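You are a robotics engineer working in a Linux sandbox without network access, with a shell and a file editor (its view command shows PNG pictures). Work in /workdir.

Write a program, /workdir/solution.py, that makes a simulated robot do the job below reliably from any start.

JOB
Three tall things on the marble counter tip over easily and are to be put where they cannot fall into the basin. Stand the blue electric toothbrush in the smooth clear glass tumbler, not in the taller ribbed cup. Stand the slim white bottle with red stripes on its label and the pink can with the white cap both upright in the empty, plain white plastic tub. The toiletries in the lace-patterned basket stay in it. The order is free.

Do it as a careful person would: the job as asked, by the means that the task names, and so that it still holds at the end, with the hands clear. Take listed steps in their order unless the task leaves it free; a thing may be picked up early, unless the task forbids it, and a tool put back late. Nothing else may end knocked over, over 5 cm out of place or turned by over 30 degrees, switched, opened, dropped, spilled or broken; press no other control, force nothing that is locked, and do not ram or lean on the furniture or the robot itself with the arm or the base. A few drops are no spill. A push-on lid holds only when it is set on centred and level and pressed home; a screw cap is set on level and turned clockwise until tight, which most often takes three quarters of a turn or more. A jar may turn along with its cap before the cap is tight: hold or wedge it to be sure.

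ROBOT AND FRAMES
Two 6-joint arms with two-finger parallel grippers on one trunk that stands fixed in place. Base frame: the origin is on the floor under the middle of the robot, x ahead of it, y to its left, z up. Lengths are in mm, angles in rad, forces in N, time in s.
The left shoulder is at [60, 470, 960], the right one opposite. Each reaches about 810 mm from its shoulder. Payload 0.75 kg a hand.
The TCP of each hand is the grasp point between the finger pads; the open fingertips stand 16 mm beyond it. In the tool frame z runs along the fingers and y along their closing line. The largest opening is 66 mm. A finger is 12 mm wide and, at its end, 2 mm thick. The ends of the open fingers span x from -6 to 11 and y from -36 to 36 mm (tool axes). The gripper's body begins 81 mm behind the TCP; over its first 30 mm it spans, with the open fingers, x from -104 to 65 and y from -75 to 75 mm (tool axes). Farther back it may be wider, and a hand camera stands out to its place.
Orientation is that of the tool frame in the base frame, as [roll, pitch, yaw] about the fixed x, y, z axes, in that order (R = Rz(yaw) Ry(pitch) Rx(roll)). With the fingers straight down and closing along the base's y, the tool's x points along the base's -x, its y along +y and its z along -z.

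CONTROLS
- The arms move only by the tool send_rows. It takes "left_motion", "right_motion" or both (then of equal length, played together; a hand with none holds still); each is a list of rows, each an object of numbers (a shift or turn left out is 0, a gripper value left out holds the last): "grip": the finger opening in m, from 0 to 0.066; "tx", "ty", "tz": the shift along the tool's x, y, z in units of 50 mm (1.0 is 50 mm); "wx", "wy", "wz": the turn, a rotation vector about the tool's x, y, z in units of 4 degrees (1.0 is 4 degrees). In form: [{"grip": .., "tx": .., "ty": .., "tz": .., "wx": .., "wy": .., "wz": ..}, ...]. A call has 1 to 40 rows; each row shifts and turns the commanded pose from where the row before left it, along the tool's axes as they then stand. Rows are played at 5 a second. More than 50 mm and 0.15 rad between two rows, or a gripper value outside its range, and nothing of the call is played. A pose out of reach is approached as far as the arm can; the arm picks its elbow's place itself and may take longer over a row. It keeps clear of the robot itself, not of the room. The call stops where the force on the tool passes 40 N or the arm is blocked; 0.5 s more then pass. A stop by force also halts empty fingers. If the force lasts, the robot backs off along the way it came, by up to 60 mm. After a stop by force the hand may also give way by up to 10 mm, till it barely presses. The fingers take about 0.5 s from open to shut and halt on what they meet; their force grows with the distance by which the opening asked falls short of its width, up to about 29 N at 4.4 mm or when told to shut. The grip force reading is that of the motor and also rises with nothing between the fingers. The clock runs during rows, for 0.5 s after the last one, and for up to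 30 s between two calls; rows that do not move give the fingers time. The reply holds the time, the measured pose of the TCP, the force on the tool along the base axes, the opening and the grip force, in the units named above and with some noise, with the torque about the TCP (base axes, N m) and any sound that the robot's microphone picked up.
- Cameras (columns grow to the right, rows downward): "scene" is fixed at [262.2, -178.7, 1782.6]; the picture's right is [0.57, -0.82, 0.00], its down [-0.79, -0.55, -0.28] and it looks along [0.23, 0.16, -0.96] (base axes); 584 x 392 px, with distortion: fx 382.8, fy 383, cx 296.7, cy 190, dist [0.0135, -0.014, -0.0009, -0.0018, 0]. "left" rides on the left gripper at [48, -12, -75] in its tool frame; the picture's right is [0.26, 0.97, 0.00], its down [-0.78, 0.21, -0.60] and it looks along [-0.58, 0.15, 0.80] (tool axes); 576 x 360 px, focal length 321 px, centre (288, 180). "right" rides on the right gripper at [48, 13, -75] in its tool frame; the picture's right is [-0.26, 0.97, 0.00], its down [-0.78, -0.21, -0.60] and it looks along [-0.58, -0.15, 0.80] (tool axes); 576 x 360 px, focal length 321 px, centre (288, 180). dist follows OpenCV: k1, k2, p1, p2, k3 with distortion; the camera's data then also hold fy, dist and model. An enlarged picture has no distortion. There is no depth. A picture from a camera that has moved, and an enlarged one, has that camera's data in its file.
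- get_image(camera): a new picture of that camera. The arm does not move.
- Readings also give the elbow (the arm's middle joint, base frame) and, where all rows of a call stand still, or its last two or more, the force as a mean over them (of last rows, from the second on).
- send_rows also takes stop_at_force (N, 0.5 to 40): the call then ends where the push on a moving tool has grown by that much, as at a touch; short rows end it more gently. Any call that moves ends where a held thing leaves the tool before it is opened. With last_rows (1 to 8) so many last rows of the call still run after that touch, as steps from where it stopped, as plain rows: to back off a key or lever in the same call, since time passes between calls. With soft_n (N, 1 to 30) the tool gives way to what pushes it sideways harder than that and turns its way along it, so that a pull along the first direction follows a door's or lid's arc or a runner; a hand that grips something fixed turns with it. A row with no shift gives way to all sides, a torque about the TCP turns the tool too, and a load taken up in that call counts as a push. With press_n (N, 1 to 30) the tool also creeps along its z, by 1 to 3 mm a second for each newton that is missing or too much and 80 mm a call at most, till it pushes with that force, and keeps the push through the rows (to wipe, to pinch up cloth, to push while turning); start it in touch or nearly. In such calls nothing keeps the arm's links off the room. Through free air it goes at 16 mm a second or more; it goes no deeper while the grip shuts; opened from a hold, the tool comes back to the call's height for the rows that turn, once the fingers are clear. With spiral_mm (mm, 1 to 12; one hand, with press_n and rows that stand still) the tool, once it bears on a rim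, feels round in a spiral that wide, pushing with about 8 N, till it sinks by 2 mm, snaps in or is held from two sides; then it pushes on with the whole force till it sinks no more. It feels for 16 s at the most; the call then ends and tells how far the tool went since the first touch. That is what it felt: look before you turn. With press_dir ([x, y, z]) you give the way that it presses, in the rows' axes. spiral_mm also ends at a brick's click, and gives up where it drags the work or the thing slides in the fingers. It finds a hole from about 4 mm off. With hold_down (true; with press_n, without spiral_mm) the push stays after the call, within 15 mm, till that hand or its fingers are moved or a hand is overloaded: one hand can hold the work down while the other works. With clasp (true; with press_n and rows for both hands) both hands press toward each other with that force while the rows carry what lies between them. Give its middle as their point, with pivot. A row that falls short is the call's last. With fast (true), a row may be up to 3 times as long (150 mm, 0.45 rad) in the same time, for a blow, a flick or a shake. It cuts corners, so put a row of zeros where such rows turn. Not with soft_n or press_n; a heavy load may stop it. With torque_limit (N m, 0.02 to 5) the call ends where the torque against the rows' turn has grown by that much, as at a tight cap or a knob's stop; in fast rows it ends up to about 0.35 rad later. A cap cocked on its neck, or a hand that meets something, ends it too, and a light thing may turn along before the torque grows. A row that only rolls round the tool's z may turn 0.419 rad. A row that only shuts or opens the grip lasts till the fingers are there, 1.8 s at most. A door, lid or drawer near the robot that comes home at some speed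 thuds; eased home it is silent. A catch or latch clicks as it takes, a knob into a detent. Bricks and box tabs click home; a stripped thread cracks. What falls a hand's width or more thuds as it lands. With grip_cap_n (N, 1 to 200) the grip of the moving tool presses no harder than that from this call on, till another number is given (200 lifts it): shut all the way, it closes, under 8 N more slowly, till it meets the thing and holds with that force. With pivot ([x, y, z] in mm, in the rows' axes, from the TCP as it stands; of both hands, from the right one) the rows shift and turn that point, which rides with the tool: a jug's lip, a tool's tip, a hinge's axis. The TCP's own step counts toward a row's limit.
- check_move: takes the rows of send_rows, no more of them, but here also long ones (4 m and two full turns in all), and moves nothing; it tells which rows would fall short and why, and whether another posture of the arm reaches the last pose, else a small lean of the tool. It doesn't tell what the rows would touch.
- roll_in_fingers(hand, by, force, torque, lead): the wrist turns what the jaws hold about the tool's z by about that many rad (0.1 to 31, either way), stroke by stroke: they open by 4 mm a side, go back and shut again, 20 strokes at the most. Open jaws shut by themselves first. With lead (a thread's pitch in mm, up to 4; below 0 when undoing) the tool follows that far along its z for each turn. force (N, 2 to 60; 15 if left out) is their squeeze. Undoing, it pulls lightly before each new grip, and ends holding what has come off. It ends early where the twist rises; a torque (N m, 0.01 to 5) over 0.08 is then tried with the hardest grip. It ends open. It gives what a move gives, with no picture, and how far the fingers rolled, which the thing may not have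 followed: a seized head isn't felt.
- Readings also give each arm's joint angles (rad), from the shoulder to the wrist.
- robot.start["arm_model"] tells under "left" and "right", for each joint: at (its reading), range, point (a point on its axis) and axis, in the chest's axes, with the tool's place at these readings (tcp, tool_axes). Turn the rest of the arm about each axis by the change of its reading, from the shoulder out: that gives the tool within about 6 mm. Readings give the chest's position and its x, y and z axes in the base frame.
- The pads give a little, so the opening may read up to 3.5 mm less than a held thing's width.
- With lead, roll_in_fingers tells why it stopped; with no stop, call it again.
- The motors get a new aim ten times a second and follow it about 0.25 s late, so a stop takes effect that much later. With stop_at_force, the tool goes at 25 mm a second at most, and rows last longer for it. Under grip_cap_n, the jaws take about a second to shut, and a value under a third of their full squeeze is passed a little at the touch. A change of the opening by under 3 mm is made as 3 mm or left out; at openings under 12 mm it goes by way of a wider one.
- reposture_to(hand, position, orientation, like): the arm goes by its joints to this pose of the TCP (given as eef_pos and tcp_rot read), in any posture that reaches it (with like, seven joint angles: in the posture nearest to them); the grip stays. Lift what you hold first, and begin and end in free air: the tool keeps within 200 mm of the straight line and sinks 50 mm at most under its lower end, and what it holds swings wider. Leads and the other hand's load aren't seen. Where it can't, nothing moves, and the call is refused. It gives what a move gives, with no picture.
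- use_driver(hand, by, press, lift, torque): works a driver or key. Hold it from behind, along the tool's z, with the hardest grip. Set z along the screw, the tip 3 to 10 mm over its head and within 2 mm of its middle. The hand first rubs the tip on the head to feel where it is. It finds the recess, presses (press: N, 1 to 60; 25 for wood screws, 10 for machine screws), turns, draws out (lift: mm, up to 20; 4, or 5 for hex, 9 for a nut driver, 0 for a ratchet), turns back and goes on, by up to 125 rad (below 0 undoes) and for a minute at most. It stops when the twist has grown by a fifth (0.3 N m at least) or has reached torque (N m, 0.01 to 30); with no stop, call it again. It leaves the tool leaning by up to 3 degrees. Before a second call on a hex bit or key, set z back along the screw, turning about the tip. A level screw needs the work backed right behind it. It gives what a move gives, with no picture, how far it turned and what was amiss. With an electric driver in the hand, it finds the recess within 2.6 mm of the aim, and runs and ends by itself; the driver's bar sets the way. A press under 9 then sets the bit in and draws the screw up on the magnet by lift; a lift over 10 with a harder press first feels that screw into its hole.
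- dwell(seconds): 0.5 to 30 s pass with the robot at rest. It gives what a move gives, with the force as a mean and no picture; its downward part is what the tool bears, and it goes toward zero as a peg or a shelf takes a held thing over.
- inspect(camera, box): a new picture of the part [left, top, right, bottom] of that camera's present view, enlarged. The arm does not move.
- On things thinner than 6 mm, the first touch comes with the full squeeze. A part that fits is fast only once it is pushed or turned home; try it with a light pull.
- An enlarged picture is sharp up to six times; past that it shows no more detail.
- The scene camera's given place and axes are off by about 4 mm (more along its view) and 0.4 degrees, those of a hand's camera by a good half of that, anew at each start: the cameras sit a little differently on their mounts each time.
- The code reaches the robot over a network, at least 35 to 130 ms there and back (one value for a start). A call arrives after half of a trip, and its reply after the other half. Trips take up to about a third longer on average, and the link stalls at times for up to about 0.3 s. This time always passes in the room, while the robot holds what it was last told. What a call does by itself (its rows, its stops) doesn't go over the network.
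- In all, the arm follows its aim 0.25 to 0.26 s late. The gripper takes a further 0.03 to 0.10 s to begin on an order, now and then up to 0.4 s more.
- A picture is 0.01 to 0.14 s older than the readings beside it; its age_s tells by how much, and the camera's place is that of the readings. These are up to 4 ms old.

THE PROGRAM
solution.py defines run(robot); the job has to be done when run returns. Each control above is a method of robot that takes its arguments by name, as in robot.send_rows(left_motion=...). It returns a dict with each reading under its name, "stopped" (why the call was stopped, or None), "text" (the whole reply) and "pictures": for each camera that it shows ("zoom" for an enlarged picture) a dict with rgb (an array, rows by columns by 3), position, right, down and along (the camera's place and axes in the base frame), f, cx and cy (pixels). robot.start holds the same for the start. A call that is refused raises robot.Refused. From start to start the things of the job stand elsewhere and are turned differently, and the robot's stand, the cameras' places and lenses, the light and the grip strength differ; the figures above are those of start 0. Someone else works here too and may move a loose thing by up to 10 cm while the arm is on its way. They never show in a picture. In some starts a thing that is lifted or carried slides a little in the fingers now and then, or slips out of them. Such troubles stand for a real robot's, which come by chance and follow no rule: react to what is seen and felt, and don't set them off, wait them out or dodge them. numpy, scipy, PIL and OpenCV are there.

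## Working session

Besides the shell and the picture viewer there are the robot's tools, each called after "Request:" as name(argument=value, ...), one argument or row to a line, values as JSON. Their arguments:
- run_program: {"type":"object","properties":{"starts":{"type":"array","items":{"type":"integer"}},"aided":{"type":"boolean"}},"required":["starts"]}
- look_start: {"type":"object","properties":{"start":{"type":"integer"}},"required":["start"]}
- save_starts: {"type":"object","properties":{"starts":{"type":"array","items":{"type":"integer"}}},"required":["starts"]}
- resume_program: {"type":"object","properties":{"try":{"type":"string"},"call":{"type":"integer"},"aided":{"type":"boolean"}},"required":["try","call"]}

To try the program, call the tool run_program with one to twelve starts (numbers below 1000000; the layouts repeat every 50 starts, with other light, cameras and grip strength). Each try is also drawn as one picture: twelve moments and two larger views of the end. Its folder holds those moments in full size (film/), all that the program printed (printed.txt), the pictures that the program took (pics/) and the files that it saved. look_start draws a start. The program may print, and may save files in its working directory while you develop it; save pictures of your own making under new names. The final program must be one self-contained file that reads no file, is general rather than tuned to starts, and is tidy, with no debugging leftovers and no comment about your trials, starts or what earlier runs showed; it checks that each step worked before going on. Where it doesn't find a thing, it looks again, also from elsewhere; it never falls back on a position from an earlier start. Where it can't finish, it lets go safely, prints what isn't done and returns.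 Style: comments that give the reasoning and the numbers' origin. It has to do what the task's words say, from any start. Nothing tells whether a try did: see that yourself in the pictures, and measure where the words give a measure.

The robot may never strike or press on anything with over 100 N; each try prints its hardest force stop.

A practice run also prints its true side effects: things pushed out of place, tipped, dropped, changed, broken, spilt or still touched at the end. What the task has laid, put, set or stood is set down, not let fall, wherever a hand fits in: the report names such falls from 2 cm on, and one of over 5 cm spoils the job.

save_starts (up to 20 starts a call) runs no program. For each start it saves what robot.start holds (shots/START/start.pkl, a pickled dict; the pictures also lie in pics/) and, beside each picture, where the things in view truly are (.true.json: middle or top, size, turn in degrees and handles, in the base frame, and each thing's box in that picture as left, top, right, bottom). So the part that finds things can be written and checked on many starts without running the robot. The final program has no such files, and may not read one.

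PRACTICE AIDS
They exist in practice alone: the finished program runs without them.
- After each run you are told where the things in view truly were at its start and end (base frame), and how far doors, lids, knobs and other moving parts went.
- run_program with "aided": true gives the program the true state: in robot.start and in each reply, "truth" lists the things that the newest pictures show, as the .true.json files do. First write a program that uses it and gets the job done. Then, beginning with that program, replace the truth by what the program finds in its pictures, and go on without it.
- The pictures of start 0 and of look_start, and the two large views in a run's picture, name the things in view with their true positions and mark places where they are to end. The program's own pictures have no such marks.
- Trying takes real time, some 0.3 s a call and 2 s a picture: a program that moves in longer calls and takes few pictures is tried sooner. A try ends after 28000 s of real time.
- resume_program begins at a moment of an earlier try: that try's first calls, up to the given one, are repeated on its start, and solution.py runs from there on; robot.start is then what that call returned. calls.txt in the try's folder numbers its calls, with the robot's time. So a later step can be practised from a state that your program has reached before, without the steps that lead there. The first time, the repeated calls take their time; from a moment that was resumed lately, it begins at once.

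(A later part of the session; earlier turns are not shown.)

```bash
cd /workdir && cat src/f_*.py src/g_*.py src/h_*.py
```

```text
# ---------------------------------------------------------------------------
# Pictures
# ---------------------------------------------------------------------------

GRAIN = 0.03  # a change of log brightness per pixel that grain and soft shade stay under


class View:
    """A picture with its camera: a pinhole, as enlarged and hand pictures are."""

    def __init__(self, picture):
        self.rgb = picture["rgb"]
        self.position = np.asarray(picture["position"], float)
        self.axes = np.array([picture["right"], picture["down"], picture["along"]], float)
        self.f = picture["f"]
        self.centre = np.array([picture["cx"], picture["cy"]]) - 0.5  # in array indices
        self.size = np.array(self.rgb.shape[1::-1])

    def project(self, points):
        local = (points - self.position) @ self.axes.T
        return local[..., :2] / np.maximum(local[..., 2:], 1.0) * self.f + self.centre

    def pixels_per_mm(self, point):
        return self.f / np.linalg.norm(point - self.position)

    @cached_property
    def tints(self):
        """Logarithms of red and blue over green, which the light's strength leaves alone.

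        They are about (0, 0) for white, (0.35, -0.35) for the marble, (0.9, 0) for the
        can and (-0.6, 0.45) for the brush; colour casts move them by 0.07. The third
        is 0 for what is as dark as the robot, and 1 for what is lighter.
        """
        image = np.log(cv2.GaussianBlur(self.rgb.astype(np.float32), (0, 0), 0.8) + 8)
        return image[..., 0] - image[..., 1], image[..., 2] - image[..., 1], ramp(image.max(-1), 3.5, 4.2)

    @cached_property
    def colours(self):
        """How white, pink and blue each pixel is, from 0 to 1; nothing counts as bare."""
        red, blue, lit = self.tints
        return np.dstack([ramp(np.hypot(red, blue), 0.42, 0.22) * lit,
                          ramp(red + blue, 0.2, 0.4) * ramp(red, 0.1, 0.25),
                          ramp(blue - red, 0.3, 0.6), np.zeros_like(lit)])

    @cached_property
    def marble(self):
        red, blue, lit = self.tints
        return ramp(red - blue, 0.25, 0.45) * ramp(-blue, 0.08, 0.18) * lit

    @cached_property
    def edges(self):
        """Each pixel's edge as (cos, sin) of its normal's doubled angle.

        It is 1 long on the crest of any clear edge, faint or strong, so that a white
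        cap before grey tiles counts as much as a black finger does.
        """
        image = np.log(self.rgb.astype(np.float32) + 16)
        # Taking off a wider blur leaves little of the soft shading on round things.
        image = cv2.GaussianBlur(image, (0, 0), 0.7) - cv2.GaussianBlur(image, (0, 0), 3.0)
        gy, gx = np.gradient(image, axis=(0, 1))
        xx, yy, xy = (gx * gx).mean(-1), (gy * gy).mean(-1), (gx * gy).mean(-1)
        crest = cv2.dilate(xx + yy, np.ones((7, 7))) + GRAIN ** 2
        return np.dstack([xx - yy, 2 * xy]) / crest[..., None]

    @cached_property
    def busy(self):
        return cv2.GaussianBlur(np.linalg.norm(self.edges, axis=-1), (0, 0), 5)

    def blurred_edges(self, blur):
        """The edges, widened for a rough search; their crests stay 1 high."""
        return cv2.GaussianBlur(self.edges, (0, 0), blur) * np.float32(np.hypot(1, blur))


def sample(image, pixels):
    """The image at pixels of shape (n, m, 2); 0 outside of it."""
    return cv2.remap(image, pixels.astype(np.float32), None, cv2.INTER_LINEAR)


def enlarge(robot, low, high, tiles=1):
    """The scene camera's view of a box, pieced together from tiles x tiles enlargements."""
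    whole = View(robot.start["pictures"]["scene"])
    pixels = whole.project(grid(*zip(low, high)))
    first = np.clip(pixels.min(0), 0, whole.size - 40)
    last = np.clip(pixels.max(0), first + 40, whole.size)
    step = (last - first) / tiles
    parts = []
    for cell in itertools.product(range(tiles), repeat=2):
        box = np.concatenate([np.maximum(first + step * cell - 3, 0),
                              np.minimum(first + step * cell + step + 3, whole.size)])
        parts.append(robot.inspect(camera="scene", box=[int(b) for b in box])["pictures"]["zoom"])
    if tiles == 1:
        return View(parts[0])
    f = min(part["f"] for part in parts)
    centre = (whole.centre - first) * f / whole.f
    size = tuple(int(n) for n in (last - first) * f / whole.f)
    rgb = np.zeros(size[::-1] + (3,), np.uint8)
    for part in map(View, parts):
        scale = f / part.f
        move = np.column_stack([scale * np.eye(2), centre - scale * part.centre])
        inside = cv2.warpAffine(np.full(part.rgb.shape[:2], 255, np.uint8), move, size) == 255
        rgb[inside] = cv2.warpAffine(part.rgb, move, size)[inside]
    return View({**parts[0], "rgb": rgb, "f": f, "cx": centre[0] + 0.5, "cy": centre[1] + 0.5})


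# ---------------------------------------------------------------------------
# Fitting shapes to a picture. A shape is drawn for many guesses at once, as
# strokes, which should lie on edges, and patches, which should show a colour.
# ---------------------------------------------------------------------------

class Lathe:
    """How a round thing looks. Angles round its axis count from the camera's side."""

    def __init__(self, name):
        profile = PROFILE[name]
        knots = np.vstack([(0, 0), profile, (profile[-1, 0], 0)]).astype(float)
        sides = np.diff(knots, axis=0)
        self.knots = knots[:-1]
        self.normals = unit(sides[:, ::-1] * [-1, 1]) + [0, 1e-9]  # (along, outward)
        # Either half of the outline climbs each band of the profile at the angle where
        # that turns away from the camera, and runs round the knots from band to band.
        # A stroke's end is (height, radius, band, other band, share of the other's angle).
        strokes, patches = [], []
        for band, (knot, side) in enumerate(zip(knots, sides)):
            length = np.linalg.norm(side)
            turn = np.linalg.det(self.normals[[band, band - 1]])
            if band and turn > 0:
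                cuts = np.linspace(0, 1, 2 + int(knot[1] / 4 * min(1, 2 * turn)))
                strokes += [[(*knot, band - 1, band, t) for t in pair]
                            for pair in zip(cuts, cuts[1:])]
            if side[0] > 0:
                cuts = np.linspace(0, 1, 2 + int(length / 7))
                strokes += [[(*(knot + t * side), band, band, 0) for t in pair]
                            for pair in zip(cuts, cuts[1:])]
            count = 1 + int(length / 18)
            for t in (np.arange(count) + 0.5) / count if band else ():
                height, radius = knot + t * side
                patches += [(height, radius, band, share, length / count)
                            for share in (-0.7, -0.24, 0.24, 0.7)]
        weights = [1.0] * len(strokes)
        for height, weight in SEAMS[name]:
            # The angle of band 0, the foot's underside, stands for 0 here. A seam round
            # the very top runs the other way, as it encloses the bright top face.
            band = np.searchsorted(profile[:, 0], height)
            cuts = np.linspace(0, 1, 6)[::1 if height == length_of(name) else -1]
            strokes += [[(height, radius_at(name, height), 0, band, t) for t in pair]
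                        for pair in zip(cuts, cuts[1:])]
            weights += [weight] * 5
        self.stroke_table, self.weights = np.array(strokes), np.array(weights)
        self.patch_table = np.array(patches)
        tops, colours = map(np.array, zip(*PAINT[name]))
        self.stroke_colours = colours[np.searchsorted(tops, self.stroke_table[:, 0, 0])]
        self.patch_colours = colours[np.searchsorted(tops, self.patch_table[:, 0])]
        self.plain = self.patch_table[:, 0] > PLAIN_FROM[name]

    def seen_from(self, eye, foot, axis):
        """The things' own axes, the eye in them, and the angle where each band turns away."""
        along = ((eye - foot) * axis).sum(-1, keepdims=True)
        toward = eye - foot - along * axis
        apart = np.linalg.norm(toward, axis=-1, keepdims=True) + 1e-6
        frame = np.stack([axis, toward / apart, np.cross(axis, toward) / apart], 1)
        slope = self.normals[:, 0] / self.normals[:, 1]
        cone = self.knots[:, 1] - slope * (along - self.knots[:, 0])
        limits = np.arccos(np.clip(cone / apart, -1, 1))
        limits[:, 0] = 0
        return frame, along, apart, limits

    @staticmethod
    def points(foot, frame, height, radius, angle):
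        local = np.stack([np.broadcast_to(height, angle.shape), radius * np.cos(angle),
                          radius * np.sin(angle)], -1)
        return foot[:, None] + local @ frame

    def strokes(self, eye, foot, axis):
        frame, along, _, limits = self.seen_from(eye, foot, axis)
        height, radius, first, second, share = self.stroke_table.reshape(-1, 5).T
        angle = limits[:, first.astype(int)] * (1 - share) + limits[:, second.astype(int)] * share
        # A band that faces the camera all round, or nowhere, has no outline.
        shown = (first != second) | ((angle > 0) & (angle < np.pi))
        # Except from well above, a seam round the very top is the outline itself.
        shown &= (first > 0) | (height < self.knots[-1, 0]) | (along > height + 200)
        right, left = (self.points(foot, frame, height, radius, s * angle) for s in (1, -1))
        starts = np.hstack([right[:, ::2], left[:, 1::2]])
        ends = np.hstack([right[:, 1::2], left[:, ::2]])
        weights = np.tile(shown[:, ::2] * self.weights, 2)
        return starts, ends, weights, np.tile(self.stroke_colours, 2)

    def patches(self, eye, foot, axis):
        frame, along, apart, limits = self.seen_from(eye, foot, axis)
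        height, radius, band, share, length = self.patch_table.T
        limit, normal = limits[:, band.astype(int)], self.normals[band.astype(int)]
        angle = limit * share
        facing = normal[:, 0] * (along - height) + normal[:, 1] * (apart * np.cos(angle) - radius)
        area = np.maximum(facing, 0) * length * radius * limit
        area /= area.sum(-1, keepdims=True) + 1e-9
        return self.points(foot, frame, height, radius, angle), area, self.patch_colours


LATHES = {name: Lathe(name) for name in PROFILE}


def pick(found, colours):
    return found[:, np.arange(len(colours)), colours]


class Judge:
    """Tells how well shapes fit a picture, forgiving about blur pixels of misfit.

    The last four are numbers or maps over the picture: how much an edge, a white
    and a blue pixel count there, and whether the view is free.
    """

    def __init__(self, view, blur, edge=1.0, white=1.0, blue=1.0, seen=1.0):
        self.view, self.blur = view, blur
        inside = np.pad(np.ones(view.size[::-1] - 12, np.float32), 6)  # the border is no edge
        ones = np.ones_like(inside)
        self.edges = np.dstack([view.blurred_edges(blur) * (ones * edge)[..., None], inside * seen])
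        colours = view.colours * np.dstack([ones * white, ones, ones * blue, ones])
        self.colours = cv2.GaussianBlur(colours, (0, 0), blur)
        # Seen at a grazing angle, as along an outline, pink and blue turn pale.
        self.rims = np.maximum(self.colours, self.colours[..., :1] * np.float32([1, 0.6, 0.6, 0]))

    def outline(self, starts, ends, weight, colours, doubt=60):
        """How much of the strokes lies on edges and parts their colour from another.

        Strokes run anticlockwise round their colour. doubt pixels of them are taken to
        fail, so that no short piece wins by chance. Also gives the share in sight.
        """
        a, b = self.view.project(starts), self.view.project(ends)
        dx, dy = np.moveaxis(b - a, -1, 0)
        length = np.hypot(dx, dy) + 1e-6
        middle, outward = (a + b) / 2, np.stack([-dy, dx], -1) / length[..., None]
        found = sample(self.edges, middle)
        edge = ((dy * dy - dx * dx) * found[..., 0] - 2 * dx * dy * found[..., 1]) / length ** 2
        near = 1.5 + self.blur
        inner, outer, beyond = (pick(sample(self.rims, middle + d * outward), colours)
                                for d in (-near, near, near + 6))
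        # White in shade may be duller than what is round it. Pink and blue must not go on
        # beyond, else a highlight within them would pass for their outline.
        step = np.where(np.equal(colours, WHITE), np.maximum(inner - outer, 0),
                        inner - np.maximum(outer, beyond))
        length = length * weight + 1e-9
        seen = length * found[..., 2]
        matched = (seen * (np.minimum(edge, 1) + 0.7 * step)).sum(-1)
        return matched / (seen.sum(-1) + doubt), seen.sum(-1) / length.sum(-1)

    def paint(self, points, area, colours):
        """How much of what is in sight of the patches shows their colours."""
        pixels = self.view.project(points)
        area = area * sample(self.edges, pixels)[..., 2]
        return (area * pick(sample(self.colours, pixels), colours)).sum(-1) / (area.sum(-1) + 0.1)

    def clutter(self, points, area):
        """How full of edges the picture is at those of the patches that are in sight."""
        pixels = self.view.project(points)
        area = area * sample(self.edges, pixels)[..., 2]
        return (area * sample(self.view.busy, pixels)).sum(-1) / (area.sum(-1) + 0.01)


def in_parts(score, guesses):
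    return np.concatenate([score(guesses[i:i + 2000]) for i in range(0, len(guesses), 2000)])


def best_apart(guesses, scores, apart, count):
    """The best guesses, each differing from all better ones by more than apart."""
    order = np.argsort(-scores)[:4000]
    picks = []
    while len(order) and len(picks) < count:
        picks.append(guesses[order[0]])
        order = order[(np.abs(guesses[order] - picks[-1]) > apart).any(-1)]
    return np.array(picks)


def climb(score, guesses, spread, rounds):
    """Improves each guess by random tries; gives them and their scores, best first.

    The cloud of tries takes on the shape of its best ones, and so follows ridges.
    """
    rng = np.random.default_rng(0)
    count, size = guesses.shape
    cloud = np.tile(np.diag(np.square(spread, dtype=float)), (count, 1, 1))
    for _ in range(rounds):
        steps = rng.standard_normal((count, 64, size)) @ np.linalg.cholesky(cloud).swapaxes(1, 2)
        steps[:, 0] = 0
        scores = score((guesses[:, None] + steps).reshape(-1, size)).reshape(count, -1)
        elite = np.take_along_axis(steps, np.argsort(-scores)[:, :8, None], 1)
        guesses = guesses + np.average(elite, 1, 0.7 ** np.arange(8))
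        cloud = 0.45 * cloud + 0.55 * elite.swapaxes(1, 2) @ elite / 8
    scores = score(guesses)
    return guesses[np.argsort(-scores)], -np.sort(-scores)


# ---------------------------------------------------------------------------
# Seeing a thing between the fingers
# ---------------------------------------------------------------------------

def locate_close(view, guess, height, reach, lean):
    """Fits a thing near to a guess in a hand's picture; gives it and the fit's quality.

    reach is how far to search sideways, along the thing and away from the camera,
    and lean how far to tilt it about the point at that height.
    The result is as the arm's readings have it, so that their errors cancel.
    """
    lathe, centre = LATHES[guess.name], guess.at(height)
    away = unit(centre - view.position)
    sideways = unit(np.cross(guess.axis, away))
    moves = np.array([sideways, guess.axis, away])
    leans = np.array([sideways, np.cross(sideways, guess.axis)])

    def place(g):
        axis = unit(guess.axis + g[:, 3:] @ leans)
        return centre + g[:, :3] @ moves - height * axis, axis

    def scorer(blur):
        judge = Judge(view, blur, white=0.25)  # the tiles and the basket are white too

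        def score(g):
            foot, axis = place(g)
            points, area, _ = lathe.patches(view.position, foot, axis)
            return (judge.outline(*lathe.strokes(view.position, foot, axis), doubt=250)[0]
                    - 0.7 * judge.clutter(points, area * lathe.plain)
                    - 0.02 * ((g / [*reach, lean, lean / 2]) ** 2).sum(-1))
        return score

    # Each step moves the outline by 5 to 7 pixels.
    steps = np.array([0.022, 0.022, 0.075, 0, 0]) * np.linalg.norm(centre - view.position) + [0, 0, 0, 0.05, 0.03]
    guesses = grid(*[step * np.arange(-int(r / step), int(r / step) + 1)
                     for r, step in zip([*reach, lean, 0], steps)])
    rough = scorer(4.0)
    guesses = best_apart(guesses, in_parts(rough, guesses), 1.5 * steps, 12)
    guesses, _ = climb(scorer(2.5), guesses, steps / 2, 5)
    guesses, scores = climb(scorer(0.8), guesses[:4], steps / 4, 14)
    foot, axis = place(guesses[:1])
    return Thing(guess.name, foot[0], axis[0]), scores[0]
```

```bash
cd /workdir && cat src/i_*.py
```

```text
# ---------------------------------------------------------------------------
# Finding the room and the things in the scene camera's picture
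# ---------------------------------------------------------------------------

def rounded_box(half, corner, count):
    """Points round a rectangle with round corners, anticlockwise; the last is the first."""
    angles = np.radians(np.arange(16) // 4 * 90 + np.arange(16) % 4 * 30)
    signs = np.repeat([(1, 1), (-1, 1), (-1, -1), (1, -1)], 4, 0)
    knots = signs * (np.asarray(half) - corner) + corner * heading(angles)[:, :2]
    knots = np.vstack([knots, knots[:1]])
    way = np.concatenate([[0], np.cumsum(np.linalg.norm(np.diff(knots, axis=0), axis=1))])
    return np.column_stack([np.interp(np.linspace(0, way[-1], count), way, c) for c in knots.T])


RING = heading(np.linspace(0, 2 * np.pi, 48, endpoint=False))
LIP = rounded_box(TUB_HALF, TUB_CORNER, 60)
INNER_LIP = rounded_box(TUB_HALF - 7.2, TUB_CORNER - 6, 60)


def at_height(spots, height):
    return np.pad(spots[..., :2], [(0, 0)] * (spots.ndim - 1) + [(0, 1)],
                  constant_values=COUNTER + height)


def placed(outline, spots, height):
    """An outline (k, 2) set at each (x, y, yaw), at a height over the counter."""
    along, across = heading(spots[:, 2:3]), heading(spots[:, 2:3] + np.pi / 2)
    return at_height(spots[:, None], height) + outline[:, :1] * along + outline[:, 1:] * across


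def rim_of(vessel):
    outline = (LIP + INNER_LIP) / 2 if vessel.name == "tub" else GLASS_RADIUS * RING[:, :2]
    return placed(outline, np.array([[*vessel.foot[:2], vessel.yaw]]), RIM[vessel.name])


def prism_points(solid):
    x, y, top, hx, hy, yaw, radius, wall = solid
    ring = rounded_box(np.array([hx, hy]) + radius + wall, radius + wall, 60)
    return np.vstack([placed(ring, np.array([[x, y, yaw]]), h) for h in (0, top - COUNTER)])


def band_points(thing):
    """Points round each band of a tall thing."""
    across = np.linalg.svd(thing.axis[None])[2][1:]
    rings = [thing.at(h) + (r + 2) * RING[::3, :2] @ across for h, r in PROFILE[thing.name]]
    return [np.array(pair) for pair in zip(rings, rings[1:])]


def hull_mask(view, bodies):
    """1 where the picture shows any of the bodies, each given by points round it."""
    mask = np.zeros(view.rgb.shape[:2], np.float32)
    for points in bodies:
        pixels = np.clip(view.project(points.reshape(-1, 3)), -9999, 9999).astype(np.int32)
        cv2.fillConvexPoly(mask, cv2.convexHull(pixels), 1)
    return mask


def sphere_mask(view, centres, radii):
    mask = np.zeros(view.rgb.shape[:2], np.float32)
    sizes = radii * view.f / np.linalg.norm(centres - view.position, axis=-1)
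    for pixel, size in zip(view.project(centres).clip(-9999, 9999).astype(int), sizes):
        cv2.circle(mask, tuple(map(int, pixel)), int(size), 1, -1)
    return mask


def marble_depth(points, shift):
    """How far points lie inside the marble's edges."""
    points = points[..., :2] - shift
    p = points[..., None, :] - MARBLE_EDGE[:-1]
    side = np.diff(MARBLE_EDGE, axis=0)
    share = np.clip((p * side).sum(-1) / (side * side).sum(-1), 0, 1)
    to_edge = np.linalg.norm(p - share[..., None] * side, axis=-1).min(-1)
    front = np.interp(points[..., 1], *MARBLE_EDGE[:1:-1, ::-1].T)
    inside = (points[..., 0] > front) & (points < MARBLE_EDGE[1]).all(-1)
    to_basin = (np.linalg.norm((points - BASIN) / BASIN_HALF, axis=-1) - 1) * BASIN_HALF.mean()
    return np.minimum(np.where(inside, to_edge, -to_edge), to_basin)


def free_places(shift, margin):
    """Points on the marble, 10 mm apart, and at least margin from the fixtures."""
    places = grid(np.arange(250, 840, 10), np.arange(-450, 320, 10), [COUNTER]) + [*shift, 0]
    clear = gap_to(fixtures(shift), places[:, None] + (margin + 1) * UP, 0) > margin
    return places[clear & (marble_depth(places, shift) > 0)]


def find_shift(view):
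    """The room's shift against the robot: that which lays the marble's edges on theirs."""
    points = grid(np.arange(220, 870, 7), np.arange(-480, 345, 7), [COUNTER])
    depth = marble_depth(points, 0)
    points, sign = points[np.abs(depth) < 14], np.sign(depth[np.abs(depth) < 14])
    marble = cv2.GaussianBlur(view.marble, (0, 0), 2) - np.float32(0.5)

    def score(shifts):
        return sample(marble, view.project(at_height(points[:, :2] + shifts[:, None], 0))) @ sign

    shifts = grid(np.arange(-80, 81, 8), np.arange(-200, 201, 8))
    return climb(score, best_apart(shifts, score(shifts), 20, 3), [4, 4], 5)[0][0]


def near_last(spots, last):
    """1 at the place where a thing last stood, 0 from 25 mm away or if there is none."""
    return ramp(np.linalg.norm(spots[:, :2] - last.foot[:2], axis=-1), 25, 10) if last else 0


def find_tub(view, shift, places, last, seen):
    """The tub near one of the places, and its score: a white lip with two edges."""
    inside = np.vstack([LIP[::2] * 0.95, LIP[::4] * 0.6])
    weights = backdrop(view, shift, None)

    def scorer(blur):
        judge = Judge(view, blur, *weights, seen)

        def score(spots):
            total = 0.4 * judge.paint(placed(inside, spots, RIM["tub"]), 1 / len(inside),
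                                      [WHITE] * len(inside))
            for ring, colour, weight in ((LIP, WHITE, 0.5), (INNER_LIP, BARE, 0.3)):
                points = placed(ring, spots, RIM["tub"])
                fit, sight = judge.outline(points[:, :-1], points[:, 1:], 1, [colour] * 59, 200)
                total += weight * fit
            return total * sight ** 0.2 + 0.15 * near_last(spots, last)
        return score

    pixels = view.pixels_per_mm(places.mean(0))
    spots = np.vstack([places * [1, 1, 0] + yaw * UP for yaw in np.radians(np.arange(0, 180, 12))])
    spots = best_apart(spots, in_parts(scorer(5 * pixels), spots), [15, 15, 0.4], 8)
    spots, _ = climb(scorer(2 * pixels), spots, [4, 4, 0.08], 5)
    spots, scores = climb(scorer(0.8), spots[:3], [1.5, 1.5, 0.02], 8)
    return Thing("tub", at_height(spots[0], 0), UP, spots[0, 2]), scores[0]


def find_glass(view, places, last, seen):
    """The tumbler near one of the places, and its score: its rim is a thin dark ring.

    The ribbed cup's rim is not dark, nor is it of this size.
    """
    light = np.log(view.rgb[..., 0].astype(np.float32) + 16)  # the marble is lightest in red
    image = np.dstack([cv2.GaussianBlur(light, (0, 0), 0.8), np.ones_like(light) * seen])

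    def score(spots):
        middle = at_height(spots[:, None], RIM["glass"])
        inner, ring, outer = (sample(image, view.project(middle + (GLASS_RADIUS + d) * RING))
                              for d in (-3.5, 0, 3.5))
        darker = np.clip((np.minimum(inner, outer) - ring)[..., 0] / 0.25, -1, 1)
        fit = (darker * ring[..., 1]).sum(-1) / (ring[..., 1].sum(-1) + 12)
        return fit + 0.12 * near_last(spots, last)

    # The ring is 3 mm wide, so the search goes in steps of 2.5.
    spots = (places[:, None, :2] + grid(*[np.arange(-3.75, 4, 2.5)] * 2)).reshape(-1, 2)
    spots, scores = climb(score, best_apart(spots, in_parts(score, spots), 10, 3), [1, 1], 5)
    return Thing("glass", at_height(spots[0], 0), UP), scores[0]


def behind_tub(tub, eye, points):
    """Whether the tub's wall is in the way: the sight line crosses it once below the lip."""
    share = np.maximum(COUNTER + RIM["tub"] - points[..., 2:], 0) / (eye[2] - points[..., 2:])
    inside, over = ((np.abs(in_tub_axes(tub, p)) < TUB_HALF).all(-1)
                    for p in (points, points + share * (eye - points)))
    return inside != over


def footing(spots, things):
    """The points under the spots on which a thing would stand: counter or vessel's floor."""
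    feet = at_height(spots, 0)
    for name in FLOOR.keys() & things.keys():
        feet[..., 2] += FLOOR[name] * is_in(feet, things[name])
    return feet


def backdrop(view, shift, tub):
    """How much an edge, a white and a blue pixel tell of a tall thing, over the picture."""
    edge = view.project(at_height(MARBLE_EDGE + shift, 0)).astype(np.int32)
    marble = cv2.fillPoly(np.zeros_like(view.marble), [edge], 1)
    basin = hull_mask(view, [at_height(RING[:, :2] * BASIN_HALF + BASIN + shift, 0)])
    clutter = hull_mask(view, map(prism_points, fixtures(shift, walls=False)))
    white = (0.4 + 0.6 * marble * (1 - basin)) * (1 - 0.8 * clutter)
    if tub:
        # Inside it, only the caps are as bright as its lip.
        light = cv2.GaussianBlur(view.rgb[..., 1].astype(np.float32), (0, 0), 0.8)
        lip = float(np.quantile(sample(light, view.project(rim_of(tub))), 0.8)) + 1
        inside = hull_mask(view, map(prism_points, solids_of(tub)))
        white = np.where(inside, ramp(light / lip, 0.5, 0.95), white)
    return 1 - 0.6 * clutter, white, 1 - clutter  # the basket holds blue things too


def shape_fit(judge, name, foot, axis, tub):
    """Scores guesses at a tall thing in the scene; also gives the share in sight."""
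    lathe, eye = LATHES[name], judge.view.position
    starts, ends, weight, colours = lathe.strokes(eye, foot, axis)
    points, area, paints = lathe.patches(eye, foot, axis)
    area = area * np.isin(paints, (PINK, BLUE))  # not white, which glare on the marble is too
    if tub:
        weight = weight * ~behind_tub(tub, eye, starts)
        area = area * ~behind_tub(tub, eye, points)
    outline, sight = judge.outline(starts, ends, weight, colours)
    # Little of the colour shows from straight above, but nothing else has any of it.
    paint = np.interp(judge.paint(points, area, paints), (0.01, 0.06, 1), (0, 0.17, 0.45))
    return (outline + paint) * np.sqrt(sight), sight


def find_standing(judges, name, places, things, last):
    """The likeliest place of an upright thing, and its score. last is where it was."""
    def scorer(judge):
        def score(spots):
            feet = footing(spots, things)
            fit, sight = shape_fit(judge, name, feet, np.tile(UP, (len(feet), 1)), things.get("tub"))
            if last is None:
                return fit
            # Where it was, less proof will do, and none if that place is hidden.
            apart = np.linalg.norm(spots - last.foot[:2], axis=-1).clip(0, 25)
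            return fit + (0.12 + 0.25 * (1 - sight)) * near_last(spots, last) - 1e-4 * apart
        return score

    rough, fine = map(scorer, judges)
    spots = (places[:, None, :2] + grid([-2.5, 2.5], [-2.5, 2.5])).reshape(-1, 2)
    spots, scores = climb(fine, best_apart(spots, in_parts(rough, spots), 7, 24), [2, 2], 6)
    return Thing(name, footing(spots[0], things), UP), scores[0]


def find_fallen(judges, name, places, things):
    """The likeliest pose of a thing that lies on the marble or leans, and its score."""
    half = length_of(name) / 2

    def place(g):
        """From the place of its middle, the bearing of its top and how steeply that rises."""
        rise = np.clip(g[:, 3:], 0, 1.15)
        axis = heading(g[:, 2]) * np.cos(rise) + UP * np.sin(rise)
        foot = at_height(g, 0) - half * axis * [1, 1, 0] + radius_at(name, 0) * np.cos(rise) * UP
        return foot, axis

    def scorer(judge):
        # From one side, lying and leaning look much alike; leaning needs more proof.
        return lambda g: (shape_fit(judge, name, *place(g), things.get("tub"))[0]
                          - 0.08 * ramp(g[:, 3], 0, 0.25) + 0.1 * np.minimum(g[:, 3], 0))

    rough, fine = map(scorer, judges)
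    turns = grid(np.radians(np.arange(0, 360, 10)), [0, 0.75])
    guesses = np.hstack([np.repeat(places[:, :2], len(turns), 0), np.tile(turns, (len(places), 1))])
    guesses = best_apart(guesses, in_parts(rough, guesses), [15, 15, 0.3, 0.3], 24)
    guesses, _ = climb(rough, guesses, [4, 4, 0.07, 0.1], 5)
    guesses, scores = climb(fine, guesses[:10], [2, 2, 0.03, 0.06], 10)
    foot, axis = place(guesses[:1])
    return Thing(name, foot[0], axis[0]), scores[0] - FALLEN_DOUBT


# Scores that pass, about midway between the things' own and the best of anything else.
ENOUGH = {"tub": 0.52, "glass": 0.32, "brush": 0.3, "bottle": 0.3, "can": 0.36}
FALLEN_DOUBT = 0.15  # with two more numbers to choose, chance fits score that much higher


def find_vessel(view, shift, name, last, seen):
    """A vessel, or None. If the place where it last stood is hidden, it is still there."""
    places = free_places(shift, 30)
    hidden = last and np.mean(seen) < 1 and sample(seen, view.project(rim_of(last))).mean() < 0.6
    if hidden:
        places = places[np.linalg.norm(places - last.foot, axis=-1) < 135]  # 10 cm and some
    # Where it was, less proof will do; but a small part of a rim would not place it well.
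    trusted = None if hidden else last
    if name == "tub":
        thing, score = find_tub(view, shift, places, trusted, seen)
    else:
        thing, score = find_glass(view, places, trusted, seen)
    note(name, score, thing, hidden)
    return thing if score > ENOUGH[name] else last if hidden else None


def find_things(view, shift, known, seen=1.0, upset=()):
    """The things that the picture shows where seen is 1.

    known is where they were, and upset names those that may have fallen over.
    """
    things = {name: vessel for name in RIM
              if (vessel := find_vessel(view, shift, name, known.get(name), seen))}
    weights = backdrop(view, shift, things.get("tub"))
    places = free_places(shift, 10)
    blurs = 2 * view.pixels_per_mm(places.mean(0)), 0.8
    standing = {name: thing for name, thing in known.items() if thing.upright}
    # From above, one white cap is much like another: the surest thing is taken first,
    # and its part of the picture is then left out for the others.
    while names := [name for name in PROFILE if name not in things]:
        judges = [Judge(view, blur, *weights, seen) for blur in blurs]
        found = [find_standing(judges, name, places, things, standing.get(name)) for name in names]
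        found += [find_fallen(judges, name, places, things) for name in names if name in upset]
        note("found", 0, *[x for pair in found for x in pair])
        thing, score = max(found, key=lambda pair: pair[1] / ENOUGH[pair[0].name])
        note(thing.name, score, thing)
        if score < ENOUGH[thing.name]:
            break
        things[thing.name] = thing
        seen = seen * (1 - hull_mask(view, band_points(thing)))
    return things
```

```bash
cd /workdir && cat src/k_*.py
```

```text
# ---------------------------------------------------------------------------
# The work
# ---------------------------------------------------------------------------

# How far a hand's camera searches (sideways, along, away): at first by the arm's whole
# error, then by what that changes in a short step.
WIDE, NARROW = (33, 32, 25), (9, 9, 9)
# Least quality of a fit in a hand's picture: half the usual. The bottle is white before
# white, and dull in the hand's shadow.
SIGHTED = {"brush": 0.16, "bottle": 0.08, "can": 0.17}
EMPTY = 2.5  # a smaller opening holds nothing; the brush's neck reads 4 at the least
# High over the counter's front edge, whence the hands' cameras look down on it.
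LOOKOUT = {side: np.array([280.0, 130.0 * s, 1180.0, -0.1 * s, 1.35, 0.0])
           for side, s in SIDE.items()}


@dataclass
class Hold:
    """A thing in the fingers: how it was taken, and how far it has slid down since."""
    first: Thing  # in tool axes
    taken: np.ndarray  # the hand's pose, as read
    slide: float = 0.0

    def slid_by(self, slide):
        return self.first.moved(-slide * self.first.axis)

    @property
    def thing(self):
        return self.slid_by(self.slide)

    @property
    def lowest(self):
        """Spheres round the thing if it slid on as far as it can."""
        return load_spheres(self.slid_by(SLIDE_ROOM[self.first.name]))

    def pose_for(self, job):
        """The pose, as the arm reads it, at which the thing is at the job's goal."""
        error = (self.taken - job.take) * [1, 1, 1, 0, 1, 1]
        # The arm's share of the error turns with the hand, the scene camera's does not.
        error[:3] = turned(error[:3], 0.7 * (job.put[3] - job.take[3]))
        return shifted(job.put + error, self.slide * job.goal.axis)


def squared(pose, axis):
    """The nearest pose whose fingers close square to an axis."""
    _, y, z = axes_of(pose).T
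    y = unit(y - (y @ axis) * axis)
    x = unit(np.cross(y, z))
    return pose_of(pose[:3], np.column_stack([x, y, np.cross(x, y)]), pose)


class Work:
    def __init__(self, robot):
        self.robot = robot
        self.arms = {side: Arm(robot, side) for side in SIDE}
        self.scene_camera = View(robot.start["pictures"]["scene"])
        self.shift = None
        self.things = {}
        self.stood = set()  # what a hand's camera has seen standing in its vessel
        self.failed = []
        self.stops = 0  # by force, in the present move

    # -- Looking ------------------------------------------------------------

    def counter_view(self):
        """All of the counter that a thing may be on, with room for any shift at first."""
        if self.shift is None:
            return enlarge(self.robot, (300, -450, COUNTER), (820, 430, COUNTER + 220), tiles=2)
        x, y = self.shift
        return enlarge(self.robot, (x + 290, y - 370, COUNTER), (x + 810, y + 320, COUNTER + 220), 2)

    def survey(self):
        """Finds everything afresh, with the arms out of the way."""
        self.park()
        view = self.counter_view()
        if self.shift is None:
            self.shift = find_shift(view)
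        known, upset = self.things, {job.name for job in self.failed} - self.stood
        self.things = find_things(view, self.shift, known, upset=upset)
        if missing := PROFILE.keys() - self.things.keys() - upset:
            self.things = find_things(view, self.shift, known, upset=upset | missing)
        keep("survey", view, self)
        for name in self.stood - self.things.keys():
            # Little may show of a thing in a vessel, so no sight of it is no sign of harm.
            if HOME[name] in self.things and is_in(known[name].foot, self.things[HOME[name]]):
                self.things[name] = known[name]
        self.stood &= self.things.keys()
        for arm in self.arms.values():
            if len(self.things) < len(ENOUGH):
                self.look_with(arm, known)

    def look_with(self, arm, known):
        """Adds what a hand's camera finds of the missing things."""
        try:
            self.travel(arm, LOOKOUT[arm.side])
        except Trouble:
            return
        view = arm.picture()
        keep("lookout", view, self, arm)
        hand = [part[len(FOREARM_SPHERES) + len(PALM) + 1:] for part in arm_spheres(arm.side, arm.pose)[:2]]
        # This camera is off by some degrees, which shows as another shift of the room.
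        shift = find_shift(view)
        error = np.array([*(shift - self.shift), 0])
        expected = {name: thing.moved(error) for name, thing in {**known, **self.things}.items()}
        found = find_things(view, shift, expected, 1 - sphere_mask(view, *hand),
                            upset=PROFILE.keys() - self.things.keys())
        both = [found[name].foot - self.things[name].foot for name in found.keys() & self.things.keys()]
        error = np.median(both + [error], 0) * [1, 1, 0]
        self.things = {**{name: thing.moved(-error) for name, thing in found.items()}, **self.things}
        self.park()

    def free_view(self, view, arm, pose, load=None):
        """1 where the arm, at a pose, hides nothing in the scene camera's picture."""
        centres, radii, _ = arm_spheres(arm.side, pose, arm.width, load)
        return 1 - sphere_mask(view, centres - arm.error, radii + 10)

    def check_unmoved(self, arm):
        view = self.counter_view()
        now = find_things(view, self.shift, self.things, self.free_view(view, arm, arm.pose))
        keep("pre_scene", view, self, arm)
        moved = [name for name, old in self.things.items() if name in now and old.upright
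                 and np.linalg.norm(now[name].foot - old.foot) > 18]
        if moved:
            self.things.update({name: now[name] for name in moved})
            raise Trouble(f"the {' and the '.join(moved)} moved")

    def vessel_moved(self, arm, hold):
        """Looks at the vessel that the thing is going into, and notes where it is now."""
        old = self.things[HOME[hold.thing.name]]
        view = enlarge(self.robot, old.foot - (170, 170, -40), old.foot + (170, 170, 100))
        seen = self.free_view(view, arm, arm.pose, load_spheres(hold.thing))
        new = find_vessel(view, self.shift, old.name, old, seen)
        keep("hover_scene", view, self, arm)
        if new is None:
            raise Trouble(f"the {old.name} is no longer where it was")
        turn = wrap(2 * (new.yaw - old.yaw)) / 2
        if np.linalg.norm(new.foot - old.foot) < 7 and abs(turn) < 0.1:
            return False
        for name, thing in self.things.items():
            if name in HOME and is_in(thing.foot, old):
                self.things[name] = replace(thing, foot=new.foot + turned(thing.foot - old.foot, turn))
        self.things[old.name] = new
        return True

    def sight(self, arm, job, guess, reach):
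        view = arm.picture()
        seen, quality = locate_close(view, guess, job.grip.height, reach, lean=0.12)
        note("sight", quality, seen, seen.at(job.grip.height) - guess.at(job.grip.height))
        keep("sight", view, self, arm, seen)
        if quality < SIGHTED[job.name]:
            raise Unseen(f"the {job.name} is not before the fingers")
        return seen

    def first_sight(self, arm, job):
        """A hand that is higher than it reads sees too little; it then tries lower down."""
        thing = self.things[job.name]
        try:
            return self.sight(arm, job, thing, WIDE)
        except Unseen:
            lower = shifted(arm.pose, -25 * thing.axis)
            if clearance(arm.side, lower, self.solids(arm))[0] < 0:
                raise
        for _ in range(2):
            arm.step_to(lower)
        return self.sight(arm, job, thing, WIDE)

    def check_hold(self, arm, job, hold):
        """Looks whether the thing is still there, and notes how far it has slid."""
        view, name = arm.picture(), job.name
        if arm.width < EMPTY:
            raise Trouble(f"the {name} slipped out")
        half = SLIDE_ROOM[name] / 2
        guess = arm.in_base_axes(hold.slid_by(half - 3))
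        seen, quality = locate_close(view, guess, job.grip.height, (3, half + 6, 9), lean=0.08)
        keep("held", view, self, arm, seen)
        # With only the slide unknown, even a dull fit in the hand's shadow tells it well.
        if quality > 0.02:
            held = arm.in_tool_axes(seen)
            hold.slide = hold.first.foot @ hold.first.axis - held.foot @ held.axis
        note("hold", quality, hold.slide, np.degrees(arm.in_tool_axes(seen).axis - hold.first.axis), arm.width)

    # -- Moving -------------------------------------------------------------

    def solids(self, arm, without=()):
        """What is in the way, placed as this arm's readings have it."""
        solids = gather(fixtures(self.shift), self.things, without)
        solids[:, :3] += arm.error
        return solids

    def way(self, arm, goal, solids, hold=None, urgent=False):
        """A clear path from where the tool is; a held thing stays upright on it."""
        opening, load, slid = OPEN, None, None
        if hold:
            opening, load, slid = arm.width, load_spheres(hold.thing), hold.lowest
        path, gap = route(arm.side, arm.pose, goal, solids, opening, load, slid)
        ends = clearance(arm.side, path[[0, -1]], solids, opening, load)[0]
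        note("way", gap, None, ends)
        if gap < min(5, ends.min() - 3) and not urgent:
            raise Trouble("there is no clear way")
        return path

    def travel(self, arm, goal, urgent=False, opening=OPEN):
        """Moves the empty hand. The command's lead over the tool is given up on the way."""
        path = self.way(arm, goal, self.solids(arm), urgent=urgent)
        arm.follow(path + np.linspace(arm.aim - path[0], 0, len(path)), FREE, grip=opening)

    def park(self):
        for side, arm in self.arms.items():
            for _ in range(3):
                if path_steps(np.array([arm.pose, PARK[side]]))[0] < 70:
                    break
                try:
                    if self.shift is None:
                        # Nothing has been seen yet: first back from the counter, over all on it.
                        x, y, z, yaw, _, bank = arm.aim
                        arm.go(np.array([x - 70, y, max(z, PARK[side][2]), yaw, 1.4, bank]), FREE)
                        arm.go(PARK[side], FREE, grip=OPEN)
                    else:
                        self.travel(arm, PARK[side], urgent=True)
                except Stopped as stop:
                    print(stop)
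            arm.error = np.zeros(3)

    def despite_friction(self, arm, move, *arguments):
        """Makes a move. Near full stretch, friction alone may pass for a push and stop it."""
        try:
            move(*arguments)
        except Stopped as stop:
            self.stops += 1
            if self.stops > 3 or arm.width < EMPTY:
                raise
            print(stop)

    def rise(self, arm, height):
        """Goes straight up. Friction may swallow the first 35 mm of the command."""
        goal = raised(arm.side, arm.pose, height + 5)
        for _ in range(6):
            self.despite_friction(arm, arm.step_to, goal)
            trace("rise", arm)
            if arm.pose[2] > goal[2] - 10:
                return
        raise Trouble("the arm does not rise")

    def withdraw(self, arm, thing, width):
        """Opens, and draws the fingers back from a thing the way they came in."""
        arm.grip(width, rows=4)
        trace("open", arm)
        # A little upward, since friction lets the hand sag as it draws in.
        arm.shift(8 * UP - STAND_OFF * way_in(arm.pose, thing.axis))
        trace("back", arm)

    # -- Taking and setting down --------------------------------------------

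    def approach(self, arm, job):
        """Brings the open fingers round a thing, steered by the hand's camera."""
        thing, seen = self.things[job.name], self.first_sight(arm, job)
        for count in range(9):
            arm.error = seen.at(job.grip.height) - thing.at(job.grip.height)
            goal = squared(shifted(job.take, arm.error), seen.axis)
            miss, (_, closing, _) = (goal - arm.pose)[:3], axes_of(arm.pose).T
            trace("approach", arm, goal - arm.pose)
            ahead, aside, along = np.abs([square_to(seen.axis, goal), closing, seen.axis] @ miss)
            askew = abs(closing @ seen.axis)
            # Friction may not let the hand come to rest any nearer: in time, less will do.
            if max(ahead / 4, aside / 3, along / 5, askew / 0.03) < (1 if count < 6 else 2):
                return seen
            # At 42 mm the tips are still clear of the can; at 16 they are beside its middle.
            distance = 42 if ahead > 52 or (ahead > 28 and aside > 5) else 16 if ahead > 28 else 0
            arm.step_to(backed_off(goal, thing.axis, distance))
            seen = self.sight(arm, job, seen, NARROW)
        raise Trouble("the hand does not get to its place")

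    def take(self, arm, job):
        thing, height = self.things[job.name], job.grip.height
        self.travel(arm, backed_off(job.take, thing.axis, STAND_OFF), opening=job.grip.opening)
        self.check_unmoved(arm)
        try:
            held = arm.in_tool_axes(self.approach(arm, job))
            # Closing centres the thing between the pads and sets it square to them.
            axis, point = unit(held.axis * [1, 0, 1]), held.at(height)
            hold = Hold(Thing(job.name, point * [1, 0, 1] - height * axis, axis),
                        shifted(arm.pose, point[1] * axes_of(arm.pose)[:, 1]))
            arm.grip(0, rows=8)
            trace("shut", arm)
            width = 2 * radius_at(job.name, height)
            if not max(width - 8, EMPTY) < arm.width < width + 9:
                raise Trouble(f"the fingers did not close on the {job.name}")
        except Trouble:
            self.withdraw(arm, thing, job.grip.opening)
            raise
        return hold

    def carry(self, arm, job, hold):
        """Brings the thing over its goal; gives the job, which a moved vessel changes."""
        to_vessel, looked = in_vessel(job.goal), False
        for _ in range(20):
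            hover = shifted(hold.pose_for(job), rise_over(job.goal) * UP)
            # Over a vessel it must be high enough to move sideways; else any height will do.
            if np.linalg.norm((hover - arm.pose) * [2, 2, to_vessel, HAND, HAND, HAND]) < 30:
                return job
            solids = self.solids(arm, [job.name])
            path = self.way(arm, hover, solids, hold)
            # It goes in legs of 180 mm, with a look at the hold after each; of 25 mm
            # where a slide would make the foot catch something.
            exposed = load_gap(path, hold.lowest, solids)[1:] < 3
            level = np.linalg.norm(np.diff(path[:, :2], axis=0), axis=-1)
            end = np.searchsorted(np.cumsum(np.maximum(path_steps(path) / 180, exposed * level / 25)), 1)
            if to_vessel and not looked and (look := self.last_look(arm, hold, path)) <= end:
                end, looked = look, True
            if end:
                # The command keeps its lead over the tool, which friction still asks for.
                self.despite_friction(arm, arm.follow, path[:end + 1] + arm.aim - path[0], CARRY)
                trace("carried", arm, end, exposed.sum(), path[min(end, len(path) - 1)] - arm.pose)
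                self.check_hold(arm, job, hold)
            if to_vessel and looked and self.vessel_moved(arm, hold):
                solids = gather(fixtures(self.shift), self.things, [job.name])
                job, looked = redirected(job, spots_for(job.name, self.things), solids), False
                if job is None:
                    raise Trouble("the vessel has moved out of this hand's reach")
        raise Trouble("the hand does not get to its place")

    def last_look(self, arm, hold, path):
        """The last point of a path, short of the rim, at which the vessel is in sight."""
        vessel, load = self.things[HOME[hold.thing.name]], load_spheres(hold.thing)
        rim = self.scene_camera.project(rim_of(vessel))
        for index in range(len(path) - 1, 0, -3):
            foot = path[index, :3] + axes_of(path[index]) @ hold.thing.foot - arm.error
            near = np.linalg.norm((rim_of(vessel) - foot)[..., :2], axis=-1).min() < 40
            if not near and not is_in(foot, vessel):
                if sample(self.free_view(self.scene_camera, arm, path[index], load), rim).mean() > 0.6:
                    return index
        return 0

    def sink(self, arm, goal):
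        """Goes down to goal or beyond, till the command goes on and the soft arm does not."""
        pushed = 0.0
        for _ in range(30):
            left = arm.pose[2] - goal[2]
            # Friction alone halts the arm for some 12 mm of command, for up to 36 where it
            # turns round, and reads as up to 8 N. The higher up, the likelier it is that.
            firm = arm.lift_force > 8 and pushed > max(10 + 2 * left, 12)
            if firm or pushed > 38 or left < -28:
                break
            step = (goal - arm.pose) * (0.7 if left > 6 and not pushed else 0)
            step[2] = -np.clip(left / 2.5, 5, 16)
            height = arm.pose[2]
            arm.go(arm.aim + step)
            sunk = height - arm.pose[2]
            pushed = 0.0 if sunk > -0.3 * step[2] else pushed - step[2] - sunk
            trace("lower", arm, arm.pose - goal, pushed)
        if pushed:
            arm.shift(pushed * UP)  # else the hand would drop as it lets go
        return pushed > 0

    def set_down(self, arm, job, hold):
        """Carries the thing to its goal and leaves it there; gives it as the arm has it."""
        job = self.carry(arm, job, hold)
        borne = self.sink(arm, hold.pose_for(job))
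        if abs(arm.pose[2] - hold.pose_for(job)[2]) > 15:
            self.check_hold(arm, job, hold)  # a slide may account for it
        # The arm's error in height changes by up to 17 mm from place to place.
        if not borne or abs(arm.pose[2] - hold.pose_for(job)[2]) > 28:
            raise Trouble(f"the {job.name} does not come to rest at its place")
        left = arm.in_base_axes(hold.thing)
        self.things[job.name] = job.goal
        self.withdraw(arm, job.goal, job.grip.release)
        return left

    def aside(self, job):
        """The job with the free marble nearest to the thing's old place for its end."""
        thing = self.things[job.name]
        solids = gather(fixtures(self.shift), self.things, [job.name])
        if gap_to(solids, thing.at([45]), 0) > 26:
            return replace(job, put=job.take, goal=thing)
        for spot in spare_spots(thing.foot, self.shift, solids):
            if other := redirected(job, [spot], solids):
                return other
        raise Trouble("there is no free place in reach")

    def give_up(self, arm, job, hold):
        """Stands the thing on free marble, or else lowers it till it rests, and lets go."""
        try:
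            if arm.width > EMPTY and self.things[job.name].upright:
                foot = arm.in_base_axes(hold.thing).foot - arm.error
                vessel = self.things[HOME[job.name]]
                under_hover = COUNTER + RIM[vessel.name] + HOVER - foot[2]
                if under_hover > 0 and is_in(foot, vessel, margin=-30):
                    self.rise(arm, under_hover)
                self.set_down(arm, self.aside(job), hold)
                return
        except Trouble as trouble:
            print(trouble)
        held = arm.in_base_axes(hold.thing).moved(-arm.error)
        self.things[job.name] = Thing(job.name, footing(held.foot, self.things), UP)
        if arm.width > EMPTY:
            self.sink(arm, shifted(arm.pose, self.things[job.name].foot - held.foot))
        self.withdraw(arm, held, job.grip.release)

    def move(self, job):
        arm, self.stops = self.arms[job.side], 0
        self.stood.discard(job.name)
        hold = self.take(arm, job)
        try:
            self.rise(arm, LIFT)
            self.check_hold(arm, job, hold)
            # So near the counter, a new grip costs little; a second slide could lose it.
            tries = sum(other.name == job.name for other in self.failed)
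            if hold.slide > 8 and in_vessel(job.goal) and tries < 2:
                raise Trouble(f"the {job.name} slid in the fingers")
            left = self.set_down(arm, job, hold)
        except Trouble as trouble:
            note("TROUBLE " + str(trouble), 0, None)
            self.give_up(arm, job, hold)
            raise
        seen = self.sight(arm, job, left, (20, 12, 20))
        self.things[job.name] = self.things[job.name].moved((seen.foot - left.foot) * [1, 1, 0])
        if in_vessel(job.goal):
            self.stood.add(job.name)

    # -- The whole job ------------------------------------------------------

    def undone(self):
        return [name for name, home in HOME.items()
                if not ({name, home} <= self.things.keys() and self.things[name].upright
                        and is_in(self.things[name].foot, self.things[home]))]

    def next_job(self):
        def cost(job):
            # What has gone wrong is rather tried another way.
            alike = [(o.name, o.side, o.take[4]) == (job.name, job.side, job.take[4])
                     for o in self.failed]
            return job.cost + 0.15 * sum(alike) ** 2

        room = fixtures(self.shift)
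        todo = [name for name in self.undone() if {name, HOME[name]} <= self.things.keys()]
        jobs = plan([name for name in todo if self.things[name].upright], room, self.things)
        for name in todo:
            if not self.things[name].upright:
                # A fallen thing may roll away: it goes first, unless it is hemmed in.
                options = rescues(self.things[name], self.shift, gather(room, self.things, [name]))
                jobs += [replace(job, cost=job.cost - 3) for job in options]
        return min(jobs, key=cost, default=None)

    def do(self):
        self.survey()
        idle = 0
        for _ in range(18):  # three moves, and five times as many for mishaps
            if not self.undone() or idle > 2:
                break
            job = self.next_job()
            idle = 0 if job else idle + 1
            try:
                if job:
                    note("JOB " + job.name + " " + job.side, job.cost, None, job.take, job.put, job.grip.height, job.goal)
                    self.move(job)
            except Trouble as trouble:
                print(f"{trouble}; looking again")
                self.failed.append(job)
                if isinstance(trouble, Unseen):
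                    self.park()
                    del self.things[job.name]  # its old place is to count for nothing
            self.survey()
        for name in self.undone():
            print(f"Not done: the {name} is not seen standing in the {HOME[name]}.")


def run(robot):
    Work(robot).do()
```

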